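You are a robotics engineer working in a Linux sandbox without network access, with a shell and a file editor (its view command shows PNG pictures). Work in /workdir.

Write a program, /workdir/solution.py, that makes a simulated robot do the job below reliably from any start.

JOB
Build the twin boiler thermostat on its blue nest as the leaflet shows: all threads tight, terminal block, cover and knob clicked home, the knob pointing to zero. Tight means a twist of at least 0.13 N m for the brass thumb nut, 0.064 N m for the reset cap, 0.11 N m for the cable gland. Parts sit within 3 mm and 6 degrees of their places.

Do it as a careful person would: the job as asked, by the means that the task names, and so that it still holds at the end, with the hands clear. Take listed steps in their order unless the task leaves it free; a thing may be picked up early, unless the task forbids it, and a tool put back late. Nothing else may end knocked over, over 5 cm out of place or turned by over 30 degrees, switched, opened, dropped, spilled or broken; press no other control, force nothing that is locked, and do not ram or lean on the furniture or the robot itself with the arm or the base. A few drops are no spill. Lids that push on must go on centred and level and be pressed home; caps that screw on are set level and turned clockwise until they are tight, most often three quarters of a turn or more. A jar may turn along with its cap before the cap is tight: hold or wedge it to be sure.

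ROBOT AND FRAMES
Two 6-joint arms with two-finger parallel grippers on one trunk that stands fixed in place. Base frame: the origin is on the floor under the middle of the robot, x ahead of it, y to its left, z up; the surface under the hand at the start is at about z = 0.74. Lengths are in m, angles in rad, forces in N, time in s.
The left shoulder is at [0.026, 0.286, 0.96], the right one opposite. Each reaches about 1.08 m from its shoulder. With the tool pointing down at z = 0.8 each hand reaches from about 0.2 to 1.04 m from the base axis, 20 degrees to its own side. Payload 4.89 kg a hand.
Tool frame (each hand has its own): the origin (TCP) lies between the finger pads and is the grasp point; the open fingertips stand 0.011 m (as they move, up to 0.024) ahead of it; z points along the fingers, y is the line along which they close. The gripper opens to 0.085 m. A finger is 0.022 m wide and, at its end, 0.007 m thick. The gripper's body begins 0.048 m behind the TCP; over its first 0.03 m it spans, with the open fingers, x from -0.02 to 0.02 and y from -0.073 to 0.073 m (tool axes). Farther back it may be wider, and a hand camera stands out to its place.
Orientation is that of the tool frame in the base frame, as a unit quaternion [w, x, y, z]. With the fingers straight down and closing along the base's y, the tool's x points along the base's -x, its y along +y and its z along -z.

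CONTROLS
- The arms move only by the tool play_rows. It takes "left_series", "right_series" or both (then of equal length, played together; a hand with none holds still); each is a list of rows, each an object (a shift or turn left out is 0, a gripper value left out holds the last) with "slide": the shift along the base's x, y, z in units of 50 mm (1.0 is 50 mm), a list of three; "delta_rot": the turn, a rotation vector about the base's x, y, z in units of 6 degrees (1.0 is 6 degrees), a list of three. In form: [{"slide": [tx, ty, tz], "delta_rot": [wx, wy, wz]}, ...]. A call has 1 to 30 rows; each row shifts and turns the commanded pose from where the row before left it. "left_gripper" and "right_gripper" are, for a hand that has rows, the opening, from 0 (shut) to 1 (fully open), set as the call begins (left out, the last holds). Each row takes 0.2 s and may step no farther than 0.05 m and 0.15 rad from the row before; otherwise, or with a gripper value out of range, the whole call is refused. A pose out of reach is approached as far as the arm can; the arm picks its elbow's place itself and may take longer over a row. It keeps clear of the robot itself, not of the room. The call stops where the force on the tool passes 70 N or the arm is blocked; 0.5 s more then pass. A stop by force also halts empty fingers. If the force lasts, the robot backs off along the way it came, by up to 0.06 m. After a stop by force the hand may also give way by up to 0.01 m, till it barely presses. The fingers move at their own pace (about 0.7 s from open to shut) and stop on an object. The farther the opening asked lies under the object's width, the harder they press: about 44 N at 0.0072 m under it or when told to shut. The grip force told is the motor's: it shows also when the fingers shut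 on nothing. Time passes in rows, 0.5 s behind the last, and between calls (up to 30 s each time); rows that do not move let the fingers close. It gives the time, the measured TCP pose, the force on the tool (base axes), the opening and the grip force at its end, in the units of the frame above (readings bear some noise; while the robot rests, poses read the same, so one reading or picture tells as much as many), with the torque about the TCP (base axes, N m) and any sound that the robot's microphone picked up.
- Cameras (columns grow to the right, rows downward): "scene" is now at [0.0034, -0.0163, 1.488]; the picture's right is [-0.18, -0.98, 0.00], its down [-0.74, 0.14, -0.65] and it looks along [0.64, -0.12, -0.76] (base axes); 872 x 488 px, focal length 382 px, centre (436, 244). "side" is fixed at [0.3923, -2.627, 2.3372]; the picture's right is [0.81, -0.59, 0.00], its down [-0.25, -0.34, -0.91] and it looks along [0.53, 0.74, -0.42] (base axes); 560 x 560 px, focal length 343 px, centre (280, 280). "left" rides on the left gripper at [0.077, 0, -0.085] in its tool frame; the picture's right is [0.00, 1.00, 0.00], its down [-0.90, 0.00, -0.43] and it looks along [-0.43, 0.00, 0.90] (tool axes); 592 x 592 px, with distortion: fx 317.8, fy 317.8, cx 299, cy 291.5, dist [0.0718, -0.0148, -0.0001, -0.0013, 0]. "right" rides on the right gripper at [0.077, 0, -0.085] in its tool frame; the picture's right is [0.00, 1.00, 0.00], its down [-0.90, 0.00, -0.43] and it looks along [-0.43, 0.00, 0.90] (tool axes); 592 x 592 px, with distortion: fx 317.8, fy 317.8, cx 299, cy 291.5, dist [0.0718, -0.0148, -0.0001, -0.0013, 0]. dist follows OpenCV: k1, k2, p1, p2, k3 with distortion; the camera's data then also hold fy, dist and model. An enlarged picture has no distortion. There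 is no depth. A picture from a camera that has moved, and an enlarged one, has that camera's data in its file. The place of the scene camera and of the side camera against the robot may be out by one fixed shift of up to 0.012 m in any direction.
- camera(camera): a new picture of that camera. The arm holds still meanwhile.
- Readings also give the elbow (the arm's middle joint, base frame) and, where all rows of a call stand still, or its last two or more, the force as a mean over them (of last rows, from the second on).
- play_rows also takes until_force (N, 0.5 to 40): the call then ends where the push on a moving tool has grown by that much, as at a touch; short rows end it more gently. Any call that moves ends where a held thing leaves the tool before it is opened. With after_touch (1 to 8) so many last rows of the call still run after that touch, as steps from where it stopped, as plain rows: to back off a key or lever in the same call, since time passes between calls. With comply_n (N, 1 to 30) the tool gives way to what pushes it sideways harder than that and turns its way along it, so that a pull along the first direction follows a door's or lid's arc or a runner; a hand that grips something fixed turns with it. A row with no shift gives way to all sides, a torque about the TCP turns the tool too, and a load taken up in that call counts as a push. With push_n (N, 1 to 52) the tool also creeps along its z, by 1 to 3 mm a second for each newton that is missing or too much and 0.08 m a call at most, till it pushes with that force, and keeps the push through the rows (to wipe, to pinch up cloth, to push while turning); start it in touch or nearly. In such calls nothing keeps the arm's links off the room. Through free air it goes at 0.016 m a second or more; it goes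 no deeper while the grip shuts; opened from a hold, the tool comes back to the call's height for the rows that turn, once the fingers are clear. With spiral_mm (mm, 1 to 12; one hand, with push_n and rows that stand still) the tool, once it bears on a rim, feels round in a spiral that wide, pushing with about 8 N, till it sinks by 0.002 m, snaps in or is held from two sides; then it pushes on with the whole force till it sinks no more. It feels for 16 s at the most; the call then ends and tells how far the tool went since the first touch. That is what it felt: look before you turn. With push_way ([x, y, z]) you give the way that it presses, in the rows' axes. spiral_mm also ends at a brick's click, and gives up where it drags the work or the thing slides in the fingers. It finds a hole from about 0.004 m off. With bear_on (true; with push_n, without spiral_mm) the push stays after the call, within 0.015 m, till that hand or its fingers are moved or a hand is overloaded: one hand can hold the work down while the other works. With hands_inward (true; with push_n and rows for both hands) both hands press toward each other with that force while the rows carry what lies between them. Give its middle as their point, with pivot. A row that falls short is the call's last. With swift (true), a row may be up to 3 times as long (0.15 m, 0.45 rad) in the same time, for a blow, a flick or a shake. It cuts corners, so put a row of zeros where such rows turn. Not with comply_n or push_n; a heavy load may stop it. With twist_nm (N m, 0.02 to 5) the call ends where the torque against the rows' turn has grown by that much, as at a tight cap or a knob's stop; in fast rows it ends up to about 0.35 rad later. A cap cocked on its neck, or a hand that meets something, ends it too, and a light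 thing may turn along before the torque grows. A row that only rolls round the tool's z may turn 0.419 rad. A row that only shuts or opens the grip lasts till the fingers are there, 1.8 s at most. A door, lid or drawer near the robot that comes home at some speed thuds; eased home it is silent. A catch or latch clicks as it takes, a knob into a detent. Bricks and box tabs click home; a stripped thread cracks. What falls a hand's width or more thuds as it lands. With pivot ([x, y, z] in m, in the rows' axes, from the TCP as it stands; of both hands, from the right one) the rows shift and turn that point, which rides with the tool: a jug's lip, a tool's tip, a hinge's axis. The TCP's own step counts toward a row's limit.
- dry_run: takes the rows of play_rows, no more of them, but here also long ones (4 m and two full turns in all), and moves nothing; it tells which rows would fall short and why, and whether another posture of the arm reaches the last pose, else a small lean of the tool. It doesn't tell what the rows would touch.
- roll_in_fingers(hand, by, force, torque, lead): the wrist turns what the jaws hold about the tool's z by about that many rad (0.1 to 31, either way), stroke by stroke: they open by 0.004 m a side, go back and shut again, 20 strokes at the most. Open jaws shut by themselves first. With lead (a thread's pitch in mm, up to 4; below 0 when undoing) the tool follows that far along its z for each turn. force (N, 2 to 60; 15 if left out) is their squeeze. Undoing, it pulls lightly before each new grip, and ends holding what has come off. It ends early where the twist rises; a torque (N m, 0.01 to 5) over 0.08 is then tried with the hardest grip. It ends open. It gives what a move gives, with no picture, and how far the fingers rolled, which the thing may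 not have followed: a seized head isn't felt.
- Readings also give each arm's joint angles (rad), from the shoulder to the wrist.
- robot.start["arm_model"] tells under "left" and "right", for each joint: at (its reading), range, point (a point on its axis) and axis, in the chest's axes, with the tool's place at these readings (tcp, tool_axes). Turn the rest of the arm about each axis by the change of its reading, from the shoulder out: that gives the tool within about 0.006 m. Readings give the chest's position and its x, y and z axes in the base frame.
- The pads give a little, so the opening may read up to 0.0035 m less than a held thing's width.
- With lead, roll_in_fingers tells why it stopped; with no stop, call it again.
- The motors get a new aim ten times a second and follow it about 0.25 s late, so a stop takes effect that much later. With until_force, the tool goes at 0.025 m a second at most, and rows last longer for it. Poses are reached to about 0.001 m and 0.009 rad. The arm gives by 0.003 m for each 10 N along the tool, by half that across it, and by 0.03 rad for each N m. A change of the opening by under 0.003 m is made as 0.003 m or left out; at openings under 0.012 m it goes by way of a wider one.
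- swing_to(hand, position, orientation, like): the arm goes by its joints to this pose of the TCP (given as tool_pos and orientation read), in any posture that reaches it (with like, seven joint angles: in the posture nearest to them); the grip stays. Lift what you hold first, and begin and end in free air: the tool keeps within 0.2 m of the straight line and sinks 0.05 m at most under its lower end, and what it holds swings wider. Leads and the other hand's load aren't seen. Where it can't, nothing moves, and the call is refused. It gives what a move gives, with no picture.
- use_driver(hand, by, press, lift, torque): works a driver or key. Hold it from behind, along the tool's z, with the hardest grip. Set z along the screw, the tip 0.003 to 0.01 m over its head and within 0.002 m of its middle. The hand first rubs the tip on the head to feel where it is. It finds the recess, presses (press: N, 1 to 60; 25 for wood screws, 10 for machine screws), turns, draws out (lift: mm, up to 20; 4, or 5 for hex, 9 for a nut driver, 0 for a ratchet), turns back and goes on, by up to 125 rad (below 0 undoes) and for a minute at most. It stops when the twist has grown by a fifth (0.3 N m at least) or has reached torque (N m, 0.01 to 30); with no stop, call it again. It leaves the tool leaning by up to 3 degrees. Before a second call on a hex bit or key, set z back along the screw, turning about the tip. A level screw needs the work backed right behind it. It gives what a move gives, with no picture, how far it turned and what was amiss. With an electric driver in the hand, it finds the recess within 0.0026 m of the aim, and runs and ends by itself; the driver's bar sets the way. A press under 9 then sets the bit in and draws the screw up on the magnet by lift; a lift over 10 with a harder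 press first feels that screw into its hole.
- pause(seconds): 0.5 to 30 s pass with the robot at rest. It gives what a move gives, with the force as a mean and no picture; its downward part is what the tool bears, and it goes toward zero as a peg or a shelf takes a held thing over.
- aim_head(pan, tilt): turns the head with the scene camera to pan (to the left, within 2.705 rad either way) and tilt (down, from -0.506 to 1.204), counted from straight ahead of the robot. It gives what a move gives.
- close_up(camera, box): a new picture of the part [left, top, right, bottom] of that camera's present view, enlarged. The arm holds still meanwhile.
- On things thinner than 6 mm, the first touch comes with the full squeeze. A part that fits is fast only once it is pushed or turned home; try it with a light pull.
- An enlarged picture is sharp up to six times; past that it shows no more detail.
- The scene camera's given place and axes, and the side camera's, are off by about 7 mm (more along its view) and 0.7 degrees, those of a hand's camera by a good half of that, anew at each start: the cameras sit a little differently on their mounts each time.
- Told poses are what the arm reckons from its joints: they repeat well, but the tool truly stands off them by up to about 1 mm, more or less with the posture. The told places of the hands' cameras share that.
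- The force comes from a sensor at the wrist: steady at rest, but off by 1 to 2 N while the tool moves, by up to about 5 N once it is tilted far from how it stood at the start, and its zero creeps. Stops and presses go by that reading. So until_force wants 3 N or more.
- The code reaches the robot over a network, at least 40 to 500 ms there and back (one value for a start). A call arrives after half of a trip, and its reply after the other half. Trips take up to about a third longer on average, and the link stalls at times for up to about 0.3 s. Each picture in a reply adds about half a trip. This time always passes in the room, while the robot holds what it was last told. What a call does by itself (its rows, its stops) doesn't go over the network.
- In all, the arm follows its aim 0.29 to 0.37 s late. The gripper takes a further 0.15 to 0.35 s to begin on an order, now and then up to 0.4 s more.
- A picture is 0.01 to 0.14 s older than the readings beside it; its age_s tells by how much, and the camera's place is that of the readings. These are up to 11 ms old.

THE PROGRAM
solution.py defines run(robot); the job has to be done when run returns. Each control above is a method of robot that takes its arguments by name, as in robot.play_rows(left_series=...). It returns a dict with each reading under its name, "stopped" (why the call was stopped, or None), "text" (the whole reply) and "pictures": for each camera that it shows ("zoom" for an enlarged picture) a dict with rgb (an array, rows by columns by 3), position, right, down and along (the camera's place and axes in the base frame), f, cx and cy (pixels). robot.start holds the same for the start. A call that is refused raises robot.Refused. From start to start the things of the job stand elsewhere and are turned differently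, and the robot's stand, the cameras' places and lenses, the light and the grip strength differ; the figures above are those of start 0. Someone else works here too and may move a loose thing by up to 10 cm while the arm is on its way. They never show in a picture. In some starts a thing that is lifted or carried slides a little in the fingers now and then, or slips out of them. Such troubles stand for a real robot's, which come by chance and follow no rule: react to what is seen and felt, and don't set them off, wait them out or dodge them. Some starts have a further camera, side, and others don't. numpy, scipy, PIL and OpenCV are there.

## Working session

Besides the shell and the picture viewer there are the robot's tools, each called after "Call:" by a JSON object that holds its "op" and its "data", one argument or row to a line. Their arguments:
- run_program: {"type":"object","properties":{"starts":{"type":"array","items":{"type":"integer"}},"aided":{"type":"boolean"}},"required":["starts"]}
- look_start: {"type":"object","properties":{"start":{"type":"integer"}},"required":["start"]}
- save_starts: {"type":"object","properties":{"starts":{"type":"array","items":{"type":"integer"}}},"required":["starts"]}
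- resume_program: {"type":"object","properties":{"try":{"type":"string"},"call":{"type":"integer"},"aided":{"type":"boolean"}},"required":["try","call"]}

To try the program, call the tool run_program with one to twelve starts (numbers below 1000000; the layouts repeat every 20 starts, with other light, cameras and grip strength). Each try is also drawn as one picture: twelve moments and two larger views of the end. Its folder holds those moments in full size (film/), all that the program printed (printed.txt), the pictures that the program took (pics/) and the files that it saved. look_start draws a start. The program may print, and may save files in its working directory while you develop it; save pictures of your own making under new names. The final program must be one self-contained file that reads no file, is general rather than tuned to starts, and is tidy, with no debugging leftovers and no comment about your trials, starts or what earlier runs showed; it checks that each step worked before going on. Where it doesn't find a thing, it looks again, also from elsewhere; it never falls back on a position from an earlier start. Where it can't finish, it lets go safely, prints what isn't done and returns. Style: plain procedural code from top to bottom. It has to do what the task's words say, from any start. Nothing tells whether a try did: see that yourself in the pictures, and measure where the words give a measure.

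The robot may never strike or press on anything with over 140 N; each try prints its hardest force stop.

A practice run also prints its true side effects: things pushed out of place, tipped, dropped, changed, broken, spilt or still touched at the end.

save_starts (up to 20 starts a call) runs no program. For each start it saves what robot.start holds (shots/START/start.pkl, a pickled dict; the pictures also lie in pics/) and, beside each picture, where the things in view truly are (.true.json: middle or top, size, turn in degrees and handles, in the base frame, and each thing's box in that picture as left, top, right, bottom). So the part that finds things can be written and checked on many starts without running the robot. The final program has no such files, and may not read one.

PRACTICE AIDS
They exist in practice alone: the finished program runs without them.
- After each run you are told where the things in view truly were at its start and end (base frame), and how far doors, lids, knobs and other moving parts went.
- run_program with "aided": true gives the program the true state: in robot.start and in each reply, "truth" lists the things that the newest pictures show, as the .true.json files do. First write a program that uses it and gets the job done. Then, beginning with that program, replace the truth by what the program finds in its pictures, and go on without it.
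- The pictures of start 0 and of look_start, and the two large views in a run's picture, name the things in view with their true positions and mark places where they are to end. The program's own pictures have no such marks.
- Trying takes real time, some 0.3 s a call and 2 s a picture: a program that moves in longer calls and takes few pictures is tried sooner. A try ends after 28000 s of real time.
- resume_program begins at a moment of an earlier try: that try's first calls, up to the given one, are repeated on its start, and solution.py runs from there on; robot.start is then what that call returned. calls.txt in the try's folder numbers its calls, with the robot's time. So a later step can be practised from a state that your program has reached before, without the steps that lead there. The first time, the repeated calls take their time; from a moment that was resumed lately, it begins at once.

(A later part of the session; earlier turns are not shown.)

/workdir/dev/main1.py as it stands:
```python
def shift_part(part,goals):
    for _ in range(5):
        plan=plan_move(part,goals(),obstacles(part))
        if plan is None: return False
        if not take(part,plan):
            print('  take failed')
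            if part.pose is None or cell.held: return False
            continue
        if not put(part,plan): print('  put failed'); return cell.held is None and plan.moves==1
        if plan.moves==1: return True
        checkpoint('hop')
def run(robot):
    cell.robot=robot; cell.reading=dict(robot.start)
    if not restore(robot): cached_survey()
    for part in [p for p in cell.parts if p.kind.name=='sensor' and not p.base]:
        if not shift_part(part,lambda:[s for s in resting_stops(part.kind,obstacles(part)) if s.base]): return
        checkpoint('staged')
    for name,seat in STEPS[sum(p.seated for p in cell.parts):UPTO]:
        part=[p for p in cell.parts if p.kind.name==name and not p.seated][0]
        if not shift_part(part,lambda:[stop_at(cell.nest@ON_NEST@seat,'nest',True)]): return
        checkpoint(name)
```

View /workdir/runs/009_start23/film.png

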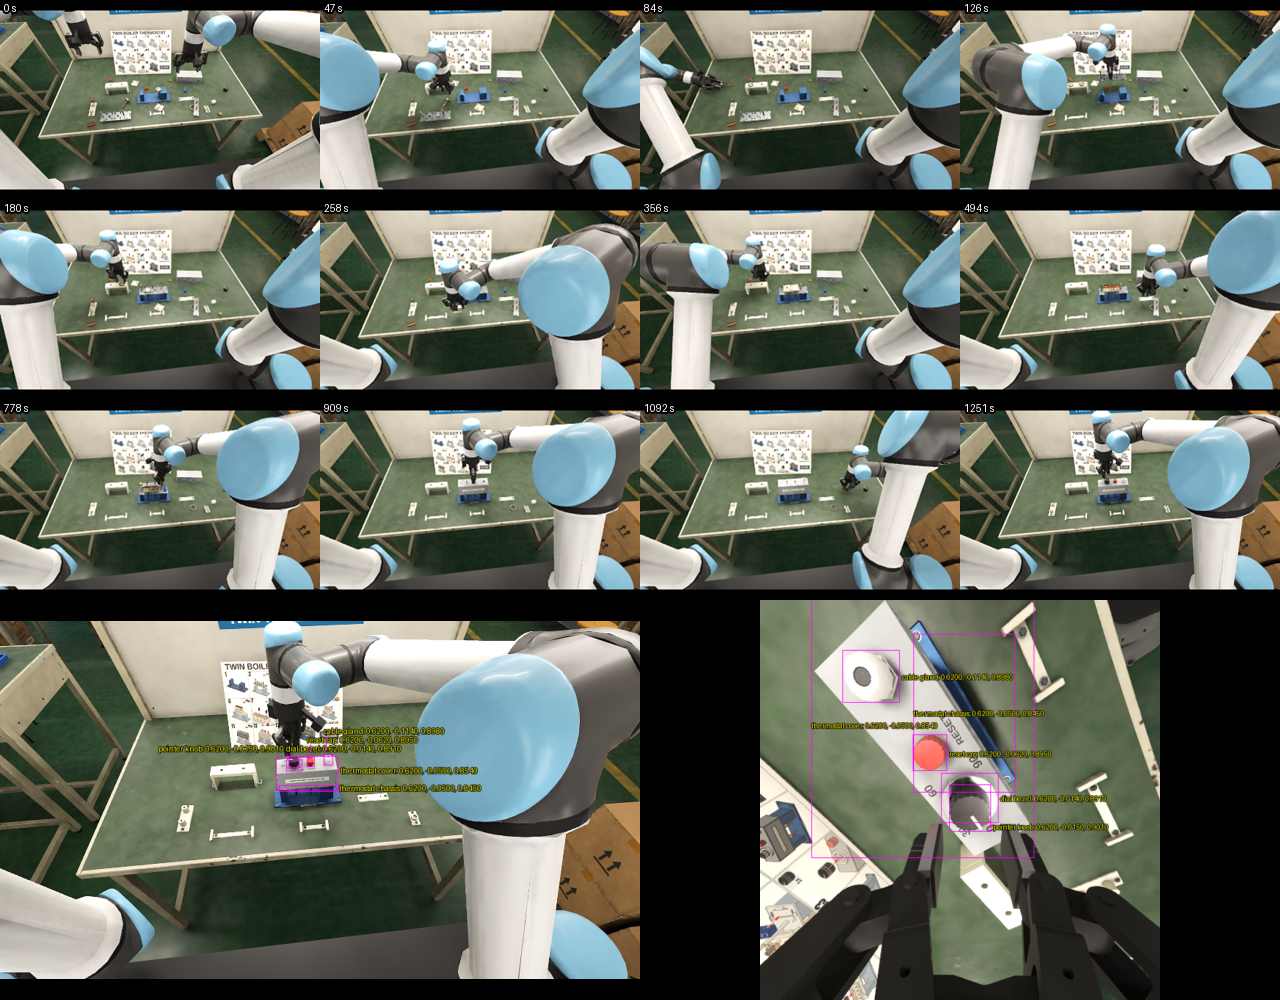

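```bash
cd /workdir; grep -v '^    #\|      pic\|       |\|      fit\|      group' runs/009_start23/log.txt | cut -c1-170 | head -120; tail -5 runs/009_start23/printed.txt; cat runs/007_start20/solution.py | tail -70
```

```text
restore /workdir/keep/ck/23_313.40.pkl 313.5
  [188 t314 r574] plan pin at [-394.07   12.86   10.42] left w12 z16.3 0>0 way1.0 n1 to nest c9 1s
  short -0.04
  there True 0.6114665340004379
CHECKPOINT call 209 t 344.00 pin
  [209 t344 r643] plan pin at [-204.86  163.15   10.26] left w12 z16.3 1>0 way1.0 n1 to nest c9 0s
  short -0.41
  there True 0.6348898511881049
CHECKPOINT call 230 t 374.30 pin
  [230 t374 r718] plan blade at [-374.51 -161.39    4.02] right w17 z2.7 1>0 way1.0 n1 to nest c7 1s
  short 0.76
  there True 0.43150641873298673
CHECKPOINT call 252 t 413.70 blade
  [252 t414 r799] plan blade at [-301.78  210.36    4.13] left w17 z2.7 1>0 way1.0 n1 to nest c7 0s
  short 0.08
  there True 0.5793119123797562
CHECKPOINT call 274 t 453.00 blade
  [274 t453 r890] plan spring at [ -9.25 191.28   6.99] right w10 z8.8 2>0 way1.0 n1 to nest c9 1s
  short -2.0
  there True 2.0185356320928065
CHECKPOINT call 296 t 489.90 spring
  [296 t490 r975] plan spring at [186.38 -70.26   6.78] right w10 z8.8 1>0 way1.0 n1 to nest c9 0s
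  short -1.53
  there True 1.6907392039134674
CHECKPOINT call 317 t 520.20 spring
  [317 t520 r1056] plan terminal at [221.69  45.3    7.89] right w40 z6.6 0>0 way1.0 n1 to nest c7 1s
  short 2.63
  pushed -2.167372150484681
  there True 0.6812427043207894
CHECKPOINT call 339 t 554.20 terminal
  [339 t554 r1155] plan bridge at [ 259.81 -103.36   26.27] right w31 z1.8 1>0 way1.0 n1 to nest c7 2s
  short -0.42
  there True 1.6311751705113575
CHECKPOINT call 360 t 587.80 bridge
  [360 t588 r1250] plan nut at [ 390.9  -172.02    4.75] right w20 z3.7 1>0 way1.0 n1 to nest c8 0s
  short 4.8
  rolled 2.7165119361221013
  there True 2.4045827454979998
CHECKPOINT call 382 t 685.00 nut
  [382 t685 r1575] plan nut at [133.82 146.57   5.5 ] right w20 z3.7 1>0 way1.0 n1 to nest c7 0s
  short 5.38
  rolled 3.6795708456792697
  there True 2.963486780909534
CHECKPOINT call 404 t 781.40 nut
  [404 t781 r1908] plan cover at [268.05 145.38  29.25] right w71 z35.6 45>45 way1.0 n3 to None c21 15s
  short -0.02
  there True 2.0031009394120716
CHECKPOINT call 423 t 825.40 hop
  [423 t825 r2017] plan cover at [279.11 130.59  87.47] right w58 z63.1 45>45 way1.0 n2 to None c13 14s
  short -0.11
  there True 1.0243532697104494
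CHECKPOINT call 442 t 869.00 hop
  [442 t869 r2115] plan cover at [380.19  40.19  37.93] right w58 z51.0 0>0 way1.0 n1 to nest c6 0s
  short 0.29
  pushed -1.616530736039623
  there True 1.1263981415049955
CHECKPOINT call 464 t 909.40 cover
  [464 t909 r2244] plan gland at [380.87 -80.15  11.17] right w23 z12.2 61>30 way1.0 n2 to gland ring c15 3s
  short 0.71
  there True 0.7792482510980739
CHECKPOINT call 485 t 944.50 hop
  [485 t944 r2319] plan gland at [ 325.   -125.     19.25] right w23 z11.3 0>0 way1.0 n1 to nest c6 0s
  short 4.38
  rolled 0.7815537976676445
  there True 2.0002026996441216
CHECKPOINT call 507 t 1040.70 gland
  [507 t1041 r2690] plan cap at [-43.34  84.96   8.11] right w21 z5.8 15>15 way1.0 n2 to None c14 4s
  short -0.04
  there True 1.176141433124519
CHECKPOINT call 527 t 1081.00 hop
  [527 t1081 r2759] plan cap at [369.34  30.95   7.48] right w21 z5.0 0>0 way1.0 n1 to nest c6 1s
  short 3.09
  rolled 1.388566275038805
  there True 0.24704061323400944
CHECKPOINT call 549 t 1175.90 cap
  [549 t1176 r3115] plan bezel at [ 239.85 -106.57    3.6 ] right w44 z1.7 1>0 way1.0 n1 to nest c8 0s
  short 2.06
  there True 1.0868616722120636
CHECKPOINT call 570 t 1212.80 bezel
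  [570 t1213 r3198] plan knob at [501.99  17.61  10.69] right w28 z7.5 1>0 way1.0 n1 to nest c6 1s
  short 2.85
  pushed -2.5456103961698506
  there True 2.3866834472469693
CHECKPOINT call 592 t 1250.90 knob
  [570 t1213 r3198] plan knob at [501.99  17.61  10.69] right w28 z7.5 1>0 way1.0 n1 to nest c6 1s
  short 2.85
  pushed -2.5456103961698506
  there True 2.3866834472469693
CHECKPOINT call 592 t 1250.90 knob
exec(open('/workdir/dev/env.py').read())
def run(robot):
    t0=time.time(); cell.robot=robot; cell.reading=dict(robot.start); start=os.getcwd().split('start')[-1]
    views=[]; truth={}
    real=robot.close_up
    def keep(v,tag):
        v.tag=tag; v.gap=finger_gap(v.camera) if v.camera in SIDE else 0; views.append(v)
    global order
    base=order
    def order(name,**a):
        r=base(name,**a); tr=r.get('truth') or []
        for t in (tr['things'] if isinstance(tr,dict) else tr):
            if 'centre' in t: truth[t['name'],tuple(t['centre'])]=t
            else: truth[t['name'],0]=t
        if r.get('stopped'): print('STOP',r['stopped'])
        return r
    v=make_view(robot.start['pictures']['scene'],'scene'); keep(v,'start')
    sc,N=find_nest(v); cell.nest=N; yaw=np.arctan2(N[1,0],N[0,0])
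    cell.fixtures={k:(m,N@p) for k,(m,p) in FIXTURES.items()}
    cell.walls=[(shape(12,box(-640,640,485,500,0,700,'white')),N),(shape(12,box(-230,290,200,300,0,130,'white'),box(-230,290,250,400,0,300,'white')),N)]
    cell.working='right'
    u=pixels(v,apply(inverse(v.told)@N,np.array([.03,.2,.1])))
    keep(make_view(order('close_up',camera='scene',box=[float(x) for x in (u[0]-180,max(0,u[1]-110),u[0]+180,max(0,u[1]-110)+202)])['pictures']['zoom'],'scene'),'leaflet')
    S=[(x,20,0) for x in (-400,-150,100,350)]+[(x,-40,90) for x in (330,0,-350)]+[(x,20,180) for x in (-400,-150,100,350)]
    def goal(h,x,y,a,d=.385,sl=32,z=0): return good_viewpoint(h,apply(N,np.array([x,y,z])*MM),d,yaw+np.radians(a),np.radians(sl))
    def able(h,G): return G is not None
    plan={h:[] for h in SIDE}
    for s in S:
        hs=[h for h in (('left','right') if s[0]<0 else ('right','left')) if able(h,goal(h,*s))]
        if hs: plan[hs[0]].append(s)
        else: print('unreachable',s)
    for h in SIDE:
        for a in (0,90,180):
            for s in [s for s in plan[h] if s[2]==a]:
                if not travel(h,goal(h,*s),85): print('no travel',h,s); continue
                for c in (158,434): keep(hand_picture(h,c,206,158),'survey')
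            for x,y in ((0,0),(-236,78)):
                G=goal(h,x,y,a,.27,35,40)
                if able(h,G) and travel(h,G):
                    keep(picture_of(h,apply(N,np.array([[x+dx,y+dy,z] for dx in(-110,110) for dy in(-40,40) for z in(0,80)])*MM),.01),'near'); break
        for g in (30,):
            set_gap(h,g); keep(picture_of(h,apply(tool(h),np.array([[0,-g/2-12,20],[0,g/2+12,20],[11,0,-18],[-11,0,24]])*MM),.004),'fingers')
    for v in views: v.png=cv2.imencode('.jpg',v.rgb[...,::-1],[cv2.IMWRITE_JPEG_QUALITY,98,cv2.IMWRITE_JPEG_SAMPLING_FACTOR,cv2.IMWRITE_JPEG_SAMPLING_FACTOR_444])[1]; v.rgb=None; v.cache={}; v.blockers=[]
    pickle.dump(dict(views=views,nest=N,truth=list(truth.values())),open(f'/workdir/keep/survey/{int(start)%20}.pkl','wb'))
    print(len(views),len(truth),'real',time.time()-t0,'sim',order('pause',seconds=.5)['t'])
```

```bash
cd /workdir; grep -n 'stroke\|profile\|roll_in\|plan nut\|short\|       |' runs/012_start20/log.txt | cut -c1-420 | grep -v '| *$' | head -70
```

```text
30:  short -0.29
65:  short -0.07
72:  [45 t75 r180] plan nut at [ -73.27 -125.27    4.42] left w20 z3.7 2>0 way1.0 n1 to nest c8 0s
100:  short 3.25
102:       | left joints allow a turn about the tool's z of: [0.175, -5.76]
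103:  stroke 0 t106 turned 1.99 total 2.0 z 900.6 Tz 0.02 F [0.5, -0.1, 0.2] stopped False heard None
107:       | left joints allow a turn about the tool's z of: [0.175, -5.76]
108:  stroke 1 t116 turned 5.70 total 7.7 z 900.2 Tz 0.01 F [0.1, -0.5, 0.3] stopped False heard None
112:       | left joints allow a turn about the tool's z of: [0.175, -5.76]
113:  stroke 2 t125 turned 5.70 total 13.4 z 900.1 Tz 0.01 F [-0.2, -0.4, 0.0] stopped False heard None
117:       | left joints allow a turn about the tool's z of: [0.175, -5.76]
118:  stroke 3 t136 turned 5.69 total 19.1 z 899.0 Tz 0.01 F [-0.4, -0.4, 0.1] stopped False heard None
122:       | left joints allow a turn about the tool's z of: [0.175, -5.76]
123:  stroke 4 t147 turned 5.71 total 24.8 z 897.9 Tz -0.03 F [-0.3, 0.0, 0.0] stopped False heard None
127:       | left joints allow a turn about the tool's z of: [0.175, -5.76]
128:  stroke 5 t158 turned 5.70 total 30.5 z 897.6 Tz 0.03 F [0.0, -0.1, -0.2] stopped False heard None
132:       | left joints allow a turn about the tool's z of: [0.175, -5.76]
133:  stroke 6 t168 turned 5.71 total 36.2 z 897.0 Tz 0.02 F [-0.5, 0.2, -0.1] stopped False heard None
137:       | left joints allow a turn about the tool's z of: [4.189, -1.745] / stopped in row 6 (left hand): the torque grew by the amount asked; the commanded pose is now the measured one
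138:  stroke 7 t176 turned 1.63 total 37.8 z 896.8 Tz -0.1 F [0.0, -0.2, -0.1] stopped True heard None
159:  profile 0.10:0.00 0.20:-0.01 0.30:0.00 0.40:0.01 0.50:-0.01 0.60:0.00 0.71:0.00 0.80:-0.01 0.90:-0.01 1.00:0.01 1.10:0.02 1.20:0.03 1.30:0.05 1.40:0.07 1.50:0.09
161:    #108 225.2 roll_in_fingers {'hand': 'left', 'by': 12, 'force': 15, 'torque': 0.17, 'lead': 0.8} -> [-72.21   0.12 156.8 ] F[-0.3  0.  -0.1] Tz0.010 gap29.6 g0 e[-0.3  0.  -0.1][ -0.85   0.28 -93.7 ]! {'stopped': 'the twist at the wrist rose to the torque asked for', 'fingers rolled': '1.431', 'strokes': '3'}
162:       | fingers rolled: 1.431 / strokes: 3 / stopped: the twist at the wrist rose to the torque asked for
163:   {'stopped': 'the twist at the wrist rose to the torque asked for', 't': 225.2, 'fingers rolled': 1.431, 'strokes': 3}
180:  profile 0.01:0.11 0.02:0.13 0.04:0.12 0.05:0.12 0.07:0.12 0.08:0.11 0.10:0.12 0.11:0.12 0.13:0.10 0.14:0.14 0.15:0.15 0.17:0.23 0.18:0.17 0.20:0.20
207:  profile 0.06:0.15 0.12:0.19 0.18:0.18 0.24:0.16 0.30:0.16 0.36:0.10 0.42:0.09 0.48:0.11 0.54:0.13 0.60:0.13 0.66:0.14 0.72:0.14 0.78:0.14 0.84:0.13 0.90:0.16 0.96:0.20 1.02:0.21 1.08:0.19 1.14:0.19 1.21:0.12 1.27:0.07 1.33:0.12 1.38:0.12 1.44:0.17 1.51:0.17 1.57:0.15
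214:  [153 t293 r868] plan nut at [-145.57 -171.8     6.08] right w20 z3.7 10>0 way1.0 n1 to nest c7 0s
242:  short 4.06
244:       | right joints allow a turn about the tool's z of: [0.175, -5.76]
245:  stroke 0 t326 turned 3.16 total 3.2 z 901.7 Tz 0.02 F [3.8, 1.0, -0.2] stopped False heard None
249:       | right joints allow a turn about the tool's z of: [0.175, -5.76]
250:  stroke 1 t337 turned 5.71 total 8.9 z 901.0 Tz 0.02 F [0.6, -2.5, 0.1] stopped False heard None
254:       | right joints allow a turn about the tool's z of: [0.175, -5.76]
255:  stroke 2 t347 turned 5.71 total 14.6 z 900.4 Tz 0.01 F [-0.6, -3.0, 0.7] stopped False heard None
259:       | right joints allow a turn about the tool's z of: [0.175, -5.76]
260:  stroke 3 t357 turned 5.72 total 20.3 z 899.9 Tz 0.0 F [0.4, 0.4, -0.4] stopped False heard None
264:       | right joints allow a turn about the tool's z of: [0.175, -5.76]
265:  stroke 4 t368 turned 5.71 total 26.0 z 899.2 Tz -0.01 F [3.1, 0.3, -0.2] stopped False heard None
269:       | right joints allow a turn about the tool's z of: [0.175, -5.76]
270:  stroke 5 t378 turned 5.71 total 31.7 z 898.1 Tz 0.0 F [0.4, 0.0, -0.3] stopped False heard None
274:       | right joints allow a turn about the tool's z of: [0.175, -5.76]
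275:  stroke 6 t390 turned 5.70 total 37.4 z 897.6 Tz 0.02 F [0.1, -2.6, 0.1] stopped False heard None
279:       | right joints allow a turn about the tool's z of: [5.236, -0.698] / stopped in row 3 (right hand): the torque grew by the amount asked; the commanded pose is now the measured one
280:  stroke 7 t397 turned 0.58 total 38.0 z 897.4 Tz -0.12 F [1.3, 0.6, -0.4] stopped True heard None
301:  profile 0.10:-0.04 0.21:-0.02 0.30:-0.01 0.40:-0.01 0.50:-0.04 0.60:-0.02 0.71:-0.01 0.80:0.00 0.90:0.00 1.00:0.01 1.10:-0.01 1.20:0.03 1.30:0.01 1.40:0.07 1.50:0.12
303:    #216 447.8 roll_in_fingers {'hand': 'right', 'by': 12, 'force': 15, 'torque': 0.17, 'lead': 0.8} -> [ 48.64  -0.48 157.43] F[ 0.3  0.2 -0.7] Tz-0.010 gap30.4 g0 e[ 0.2 -0.5 -0.2][  1.45   1.52 -88.17]! {'stopped': 'the twist at the wrist rose to the torque asked for', 'fingers rolled': '1.431', 'strokes': '3'}
304:       | fingers rolled: 1.431 / strokes: 3 / stopped: the twist at the wrist rose to the torque asked for
305:   {'stopped': 'the twist at the wrist rose to the torque asked for', 't': 447.8, 'fingers rolled': 1.431, 'strokes': 3}
322:  profile 0.01:0.03 0.03:0.18 0.04:0.06 0.06:0.11 0.07:0.20 0.09:0.20 0.10:0.08 0.12:0.10 0.13:0.10 0.15:0.14 0.16:0.18 0.17:0.11 0.19:0.20 0.20:0.11
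349:  profile 0.07:0.14 0.13:0.16 0.18:0.10 0.25:0.05 0.31:0.02 0.36:0.07 0.42:0.11 0.48:0.14 0.54:0.16 0.60:0.13 0.66:0.15 0.73:0.11 0.78:0.15 0.84:0.18 0.90:0.19 0.97:0.13 1.03:0.13 1.09:0.12 1.15:0.06 1.21:0.09 1.27:0.12 1.32:0.14 1.39:0.11 1.44:0.10 1.51:0.13 1.56:0.12
```

```bash
cd /workdir; cat runs/0{08,09,10,12}*/log.txt | grep '      fit' | grep -v 'in hand' | awk '{k=$2; s=substr($NF,2); if(!(k in mn)||s<mn[k])mn[k]=s; if(s>mx[k])mx[k]=s; n[k]++} END{for(k in mn)print k,n[k],mn[k],mx[k]}'; grep -n 'stroke\|profile\|roll_in\|plan \|short' runs/012_start25/log.txt | cut -c1-420 | head -50
```

```text
gland 17 0.65 0.86
cap 12 0.76 0.86
nut 17 0.34 0.83
terminal 3 0.85 0.91
bezel 3 0.75 0.79
blade 6 0.81 0.90
pin 6 0.77 0.86
deck 9 0.75 0.87
sensor 26 0.47 0.76
knob 3 0.71 0.78
bridge 9 0.75 0.82
spring 6 0.74 0.90
cover 27 0.46 0.86
chassis 15 0.70 0.76
3:  [2 t7 r12] plan chassis at [ -58.65 -120.8    41.07] left w42 z6.5 5>0 way1.0 n1 to nest c6 1s
30:  short 0.17
37:  [23 t41 r107] plan cover at [280.96  80.87  28.99] right w71 z35.6 45>45 way1.0 n3 to None c21 15s
61:  short -0.31
68:  [43 t92 r225] plan cover at [-108.88 -130.45   87.83] left w58 z63.1 45>45 way1.0 n2 to None c13 14s
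92:  short -0.49
99:  [63 t140 r320] plan cover at [-289.74  -19.38   38.14] left w58 z51.0 0>0 way1.0 n1 to nest c6 0s
126:  short 0.61
137:  [85 t177 r435] plan gland at [176.18 -24.78  15.2 ] right w23 z12.2 61>30 way1.0 n2 to gland ring c15 4s
165:  short -0.35
172:  [107 t218 r531] plan gland at [ 325.   -125.     19.25] right w23 z11.3 0>0 way1.0 n1 to nest c6 0s
199:  short 4.01
202:  stroke 0 t248 turned 2.94 total 2.9 z 920.9 Tz 0.04 F [1.3, 3.6, 0.7] stopped False heard None
207:  stroke 1 t259 turned 5.71 total 8.6 z 919.7 Tz 0.04 F [-0.2, 4.2, -0.2] stopped False heard None
212:  stroke 2 t271 turned 5.71 total 14.4 z 918.6 Tz 0.03 F [-0.2, 4.3, -0.2] stopped False heard None
217:  stroke 3 t281 turned 4.50 total 18.9 z 918.1 Tz 0.0 F [0.3, -0.2, -0.3] stopped True heard None
239:  profile 0.10:0.04 0.20:0.04 0.30:0.03 0.40:0.04 0.50:0.04 0.60:0.03 0.70:0.03 0.80:0.04 0.90:0.02 1.00:0.04 1.10:0.04 1.20:0.03 1.30:0.05 1.40:0.04 1.50:0.04 1.60:0.10
241:    #158 336.6 roll_in_fingers {'hand': 'right', 'by': 12, 'force': 15, 'torque': 0.15, 'lead': 1.2} -> [ 65.46   0.14 177.79] F[-0.1  0.6 -0.7] Tz0.030 gap33.5 g0 e[-0.3  0.8 -0.1][  2.04   1.45 -98.34]! {'stopped': 'the twist at the wrist rose to the torque asked for', 'fingers rolled': '1.396', 'strokes': '3'}
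242:       | fingers rolled: 1.396 / strokes: 3 / stopped: the twist at the wrist rose to the torque asked for
243:   {'stopped': 'the twist at the wrist rose to the torque asked for', 't': 336.6, 'fingers rolled': 1.396, 'strokes': 3}
260:  profile 0.01:0.18 0.02:0.20 0.04:0.20 0.05:0.21 0.07:0.20 0.08:0.21 0.09:0.20 0.12:0.21 0.13:0.20 0.14:0.21 0.16:0.20 0.16:0.35 0.18:0.34 0.20:0.32
287:  profile 0.06:0.25 0.13:0.26 0.18:0.39 0.24:0.53 0.30:0.54 0.36:0.47 0.42:0.42 0.48:0.39 0.55:0.30 0.61:0.22 0.66:0.29 0.72:0.44 0.78:0.55 0.84:0.51 0.90:0.49 0.96:0.43 1.02:0.38 1.08:0.33 1.15:0.21 1.20:0.32 1.26:0.47 1.31:0.63 1.38:0.48 1.44:0.48 1.50:0.43 1.56:0.37
294:  [203 t410 r1061] plan cap at [54.34 82.31  7.96] right w21 z5.8 15>15 way1.0 n2 to None c14 4s
317:  short 0.05
324:  [222 t445 r1146] plan cap at [349.88  -9.2    7.35] right w21 z5.0 0>0 way1.0 n1 to nest c6 0s
351:  short 1.55
354:  stroke 0 t475 turned 2.88 total 2.9 z 918.6 Tz 0.04 F [-0.2, 0.4, -0.6] stopped False heard None
359:  stroke 1 t485 turned 5.69 total 8.6 z 917.9 Tz 0.04 F [0.1, 0.7, -0.5] stopped False heard None
364:  stroke 2 t495 turned 5.70 total 14.3 z 917.4 Tz 0.05 F [0.4, 0.5, -0.2] stopped False heard None
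369:  stroke 3 t505 turned 4.54 total 18.8 z 916.6 Tz 0.03 F [1.0, -0.3, -0.2] stopped True heard None
391:  profile 0.10:0.03 0.20:0.04 0.30:0.04 0.40:0.04 0.50:0.04 0.60:0.03 0.70:0.04 0.80:0.04 0.90:0.04 1.00:0.04 1.10:0.03 1.20:0.03 1.30:0.04 1.40:0.05 1.50:0.07 1.60:0.10
393:    #273 560.1 roll_in_fingers {'hand': 'right', 'by': 12, 'force': 15, 'torque': 0.09, 'lead': 1.0} -> [ 12.07   0.05 176.57] F[-0.2  0.5 -0.3] Tz0.030 gap31.6 g0 e[ 0.1 -0.1  0.1][ -0.05  -0.03 -96.11]! {'stopped': 'the twist at the wrist rose to the torque asked for', 'fingers rolled': '1.379', 'strokes': '3'}
394:       | fingers rolled: 1.379 / strokes: 3 / stopped: the twist at the wrist rose to the torque asked for
395:   {'stopped': 'the twist at the wrist rose to the torque asked for', 't': 560.1, 'fingers rolled': 1.379, 'strokes': 3}
412:  profile 0.01:0.13 0.03:0.13 0.04:0.14 0.06:0.15 0.07:0.15 0.09:0.15 0.10:0.15 0.11:0.14 0.13:0.14 0.15:0.16 0.16:0.15 0.17:0.31 0.19:0.36 0.20:0.35
439:  profile 0.05:0.30 0.12:0.28 0.18:0.29 0.24:0.35 0.30:0.40 0.36:0.37 0.42:0.33 0.48:0.28 0.54:0.21 0.60:0.28 0.66:0.34 0.72:0.38 0.78:0.35 0.84:0.30 0.90:0.27 0.96:0.27 1.02:0.35 1.07:0.40 1.14:0.38 1.20:0.34 1.26:0.29 1.32:0.23 1.38:0.27 1.44:0.33 1.50:0.41 1.56:0.35
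```

```bash
cd /workdir; grep -n -B3 -A8 "push_n" runs/009_start23/log.txt | cut -c1-330 | grep -v 'pic e' | head -50; cat dev/plan_test.py
```

```text
234-    #334 544.7 play_rows {'right_series': 1} -> [ 71.01  -0.24 113.01] F[ 0.5 -0.4 -0.2] Tz0.010 gap40.0 g40 e[0.3  0.28 0.31][-0.1   0.17 -0.63] 
235-    #335 546.5 play_rows {'right_series': 6, 'until_force': 8} -> [ 72.11   0.16 107.51] F[ 0.4 -0.3 -0.1] Tz0.000 gap40.0 g41 e[ 0.24 -0.29  9.94][-0.    0.05 -0.34]! {'stopped': 'stopped in row 5 (right hand): the force on the tool changed by as much as was asked; the ', 'stopped in row 5 (right hand)': 'the force on the t
236-  short 2.63
237:    #336 549.2 play_rows {'right_series': 10, 'push_n': 35} -> [ 71.81  -0.04 102.71] F[-8.6 -4.6 33.6] Tz0.010 gap40.0 g41 e[-0.2  0.3 -4.8][ 0.08 -0.24 -0.  ]! {'heard': 'snap'}
238-       | right joints allow a turn about the tool's z of: [4.363, -1.745] / heard: snap
239-  pushed -2.167372150484681
240-    #337 551.4 play_rows {'right_series': 1, 'right_gripper': 0.541} -> [ 71.81   0.36 102.81] F[ 0.1 -0.9  0.2] Tz-0.010 gap45.4 g0 e[0.4 0.  0.1][-0.    0.16  0.  ] 
241-    #338 554.2 play_rows {'right_series': 7} -> [ 71.81  -0.04 147.81] F[ 0.2 -0.6 -0.5] Tz-0.020 gap46.4 g0 e[  0.17   0.34 -14.9 ][0.16 0.33 0.  ]! 
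242-       | right joints allow a turn about the tool's z of: [4.363, -1.745]
244-      fit terminal v1 d[0.17 0.64 1.98] r[-0.43  0.45  0.4 ] s0.87
245-  there True 0.6812427043207894
--
440-    #459 896.5 play_rows {'right_series': 1} -> [ -0.73  -0.83 214.8 ] F[-0.2 -0.7 -0.8] Tz0.000 gap57.9 g41 e[-1.35  1.25 -0.57][-0.39  0.07  0.27] 
441-    #460 902.2 play_rows {'right_series': 25, 'until_force': 8} -> [ -0.53  -0.43 147.6 ] F[ 0.1 -0.6  1.4] Tz0.020 gap57.9 g40 e[-1.38  1.67  6.72][-0.13 -0.01  0.16]! {'stopped': 'stopped in row 25 (right hand): the force on the tool changed by as much as was asked; the', 'stopped in row 25 (right hand)': 'the force on the
442-  short 0.29
443:    #461 905.0 play_rows {'right_series': 10, 'push_n': 35} -> [ -0.13  -0.23 145.7 ] F[-3.4 -3.9 33.5] Tz0.000 gap57.9 g40 e[ 0.2 -0.4 -1.9][ 0.24 -0.24 -0.  ]! {'heard': 'snap'}
444-       | right joints allow a turn about the tool's z of: [4.189, -1.745] / heard: snap
445-  pushed -1.616530736039623
446-    #462 907.2 play_rows {'right_series': 1, 'right_gripper': 0.753} -> [ -0.13   0.17 145.7 ] F[ 0.3 -0.6 -0.1] Tz-0.030 gap64.3 g0 e[0.4 0.  0. ][-0.   -0.    0.16] 
447-    #463 909.4 play_rows {'right_series': 7} -> [  0.77  -0.63 189.8 ] F[ 0.6 -0.5 -0.8] Tz-0.020 gap64.3 g0 e[ -0.06  -0.56 -15.9 ][0.08 0.4  0.  ]! 
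448-       | right joints allow a turn about the tool's z of: [4.189, -1.745]
450-      fit cover v1 d[ 0.29 -0.39  0.82] r[-0.36  0.11  0.05] s0.72
451-  there True 1.1263981415049955
--
651-    #587 1241.3 play_rows {'right_series': 1} -> [-35.26  -0.45 198.48] F[ 0.1 -0.8  0.6] Tz0.010 gap28.5 g41 e[-0.41 -0.86 -1.12][ 0.22 -0.44 -0.14] 
652-    #588 1243.8 play_rows {'right_series': 9, 'until_force': 8} -> [-35.36  -0.16 183.18] F[ 0.2 -0.4  1.4] Tz0.020 gap28.5 g40 e[-0.55 -0.71  8.73][ 0.21 -0.01 -0.15]! {'stopped': 'stopped in row 9 (right hand): the force on the tool changed by as much as was asked; the ', 'stopped in row 9 (right hand)': 'the force on the 
653-  short 2.85
654:    #589 1246.5 play_rows {'right_series': 10, 'push_n': 35} -> [-35.96   0.84 177.78] F[-4.9 -5.1 34.9] Tz0.020 gap28.5 g41 e[ 1.   0.6 -5.4][-0.04 -0.67 -0.1 ]! {'heard': 'snap'}
655-       | right joints allow a turn about the tool's z of: [3.491, -2.443] / heard: snap
656-  pushed -2.5456103961698506
657-    #590 1248.7 play_rows {'right_series': 1, 'right_gripper': 0.404} -> [-36.06   1.14 177.88] F[ 0.1 -0.7  0.9] Tz0.010 gap34.6 g0 e[0.3 0.1 0.1][0.1  0.05 0.  ] 
658-    #591 1250.9 play_rows {'right_series': 7} -> [-35.06  -0.65 220.88] F[ 0.4 -0.5  0. ] Tz-0.010 gap33.9 g0 e[ -1.4   -0.58 -16.9 ][-0.06  0.36  0.1 ]! 
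659-       | right joints allow a turn about the tool's z of: [3.491, -2.443]
661-      fit knob v1 d[-0.56  0.97  0.93] r[ 0.8  -1.05 -0.15] s0.78
662-  there True 2.3866834472469693
exec(open('/workdir/dev/env.py').read())
def world(L):
    cal=pickle.load(open(f'/workdir/keep/survey/cal{L}.pkl','rb')); N=cal['right'][1].copy(); N[:3,3]=(N[:3,3]+cal['left'][1][:3,3])/2; set_nest(N); cell.table=N[2,3]
    lf,found=pickle.load(open(f'/workdir/keep/survey/found{L}.pkl','rb'))
    cell.walls=[(LEAFLET,lf),(BACK_PANEL,N)]; cell.parts=[SimpleNamespace(kind=KINDS[n],pose=p,base=None,seated=False) for n,p in found]
def tl(T): return f"{np.degrees(np.arccos(-T[2,2])):.0f}{'^' if T[2,0]>.1 else 'v' if T[2,0]<-.1 else ''}"
def go(part,goals,name):
    out=[]
    for k in range(5):
        t=time.time(); m=plan_move(part,goals(),obstacles(part))
        if m is None: out.append('NOPLAN'); return out
        g=inverse(part.pose)@m.take; tip=apply(g,[0,0,fingertip(m.width)*MM])*1000
        out.append(f"{m.hand[0]} w{m.width:.0f} z{tip[2]:.1f} {tl(m.take)}>{tl(m.leave)}"+('' if m.way[2]>.99 else f' way{m.way[2]:.1f}')+f" c{m.cost:.0f}"+(f" {time.time()-t:.0f}s" if time.time()-t>3 else ''))
        part.pose,part.base=m.target.pose,m.target.base
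        if m.target.seat or name=='stage' and m.moves==1: return out
    return out+['LOOP']
if __name__=='__main__':
  for L in map(int,sys.argv[1:]):
    world(L); t0=time.time(); log=[]
    for part in [p for p in cell.parts if p.kind.name=='sensor']:
        log.append('stage: '+' | '.join(go(part,lambda:[s for s in resting_stops(part.kind,obstacles(part)) if s.base],'stage')))
    for name,seat in STEPS:
        part=[p for p in cell.parts if p.kind.name==name and not p.seated][0]
        base='nest'; S=cell.nest@ON_NEST@seat
        log.append(name+': '+' | '.join(go(part,lambda:[stop_at(S,base,True)],name))); part.pose=S; part.seated=True
    print(L,round(time.time()-t0),'s\n   '+'\n   '.join(log if os.environ.get('V') else [l for l in log if '|' in l or 'NOPLAN' in l or 'way' in l or 'stage' in l]),flush=True)
```

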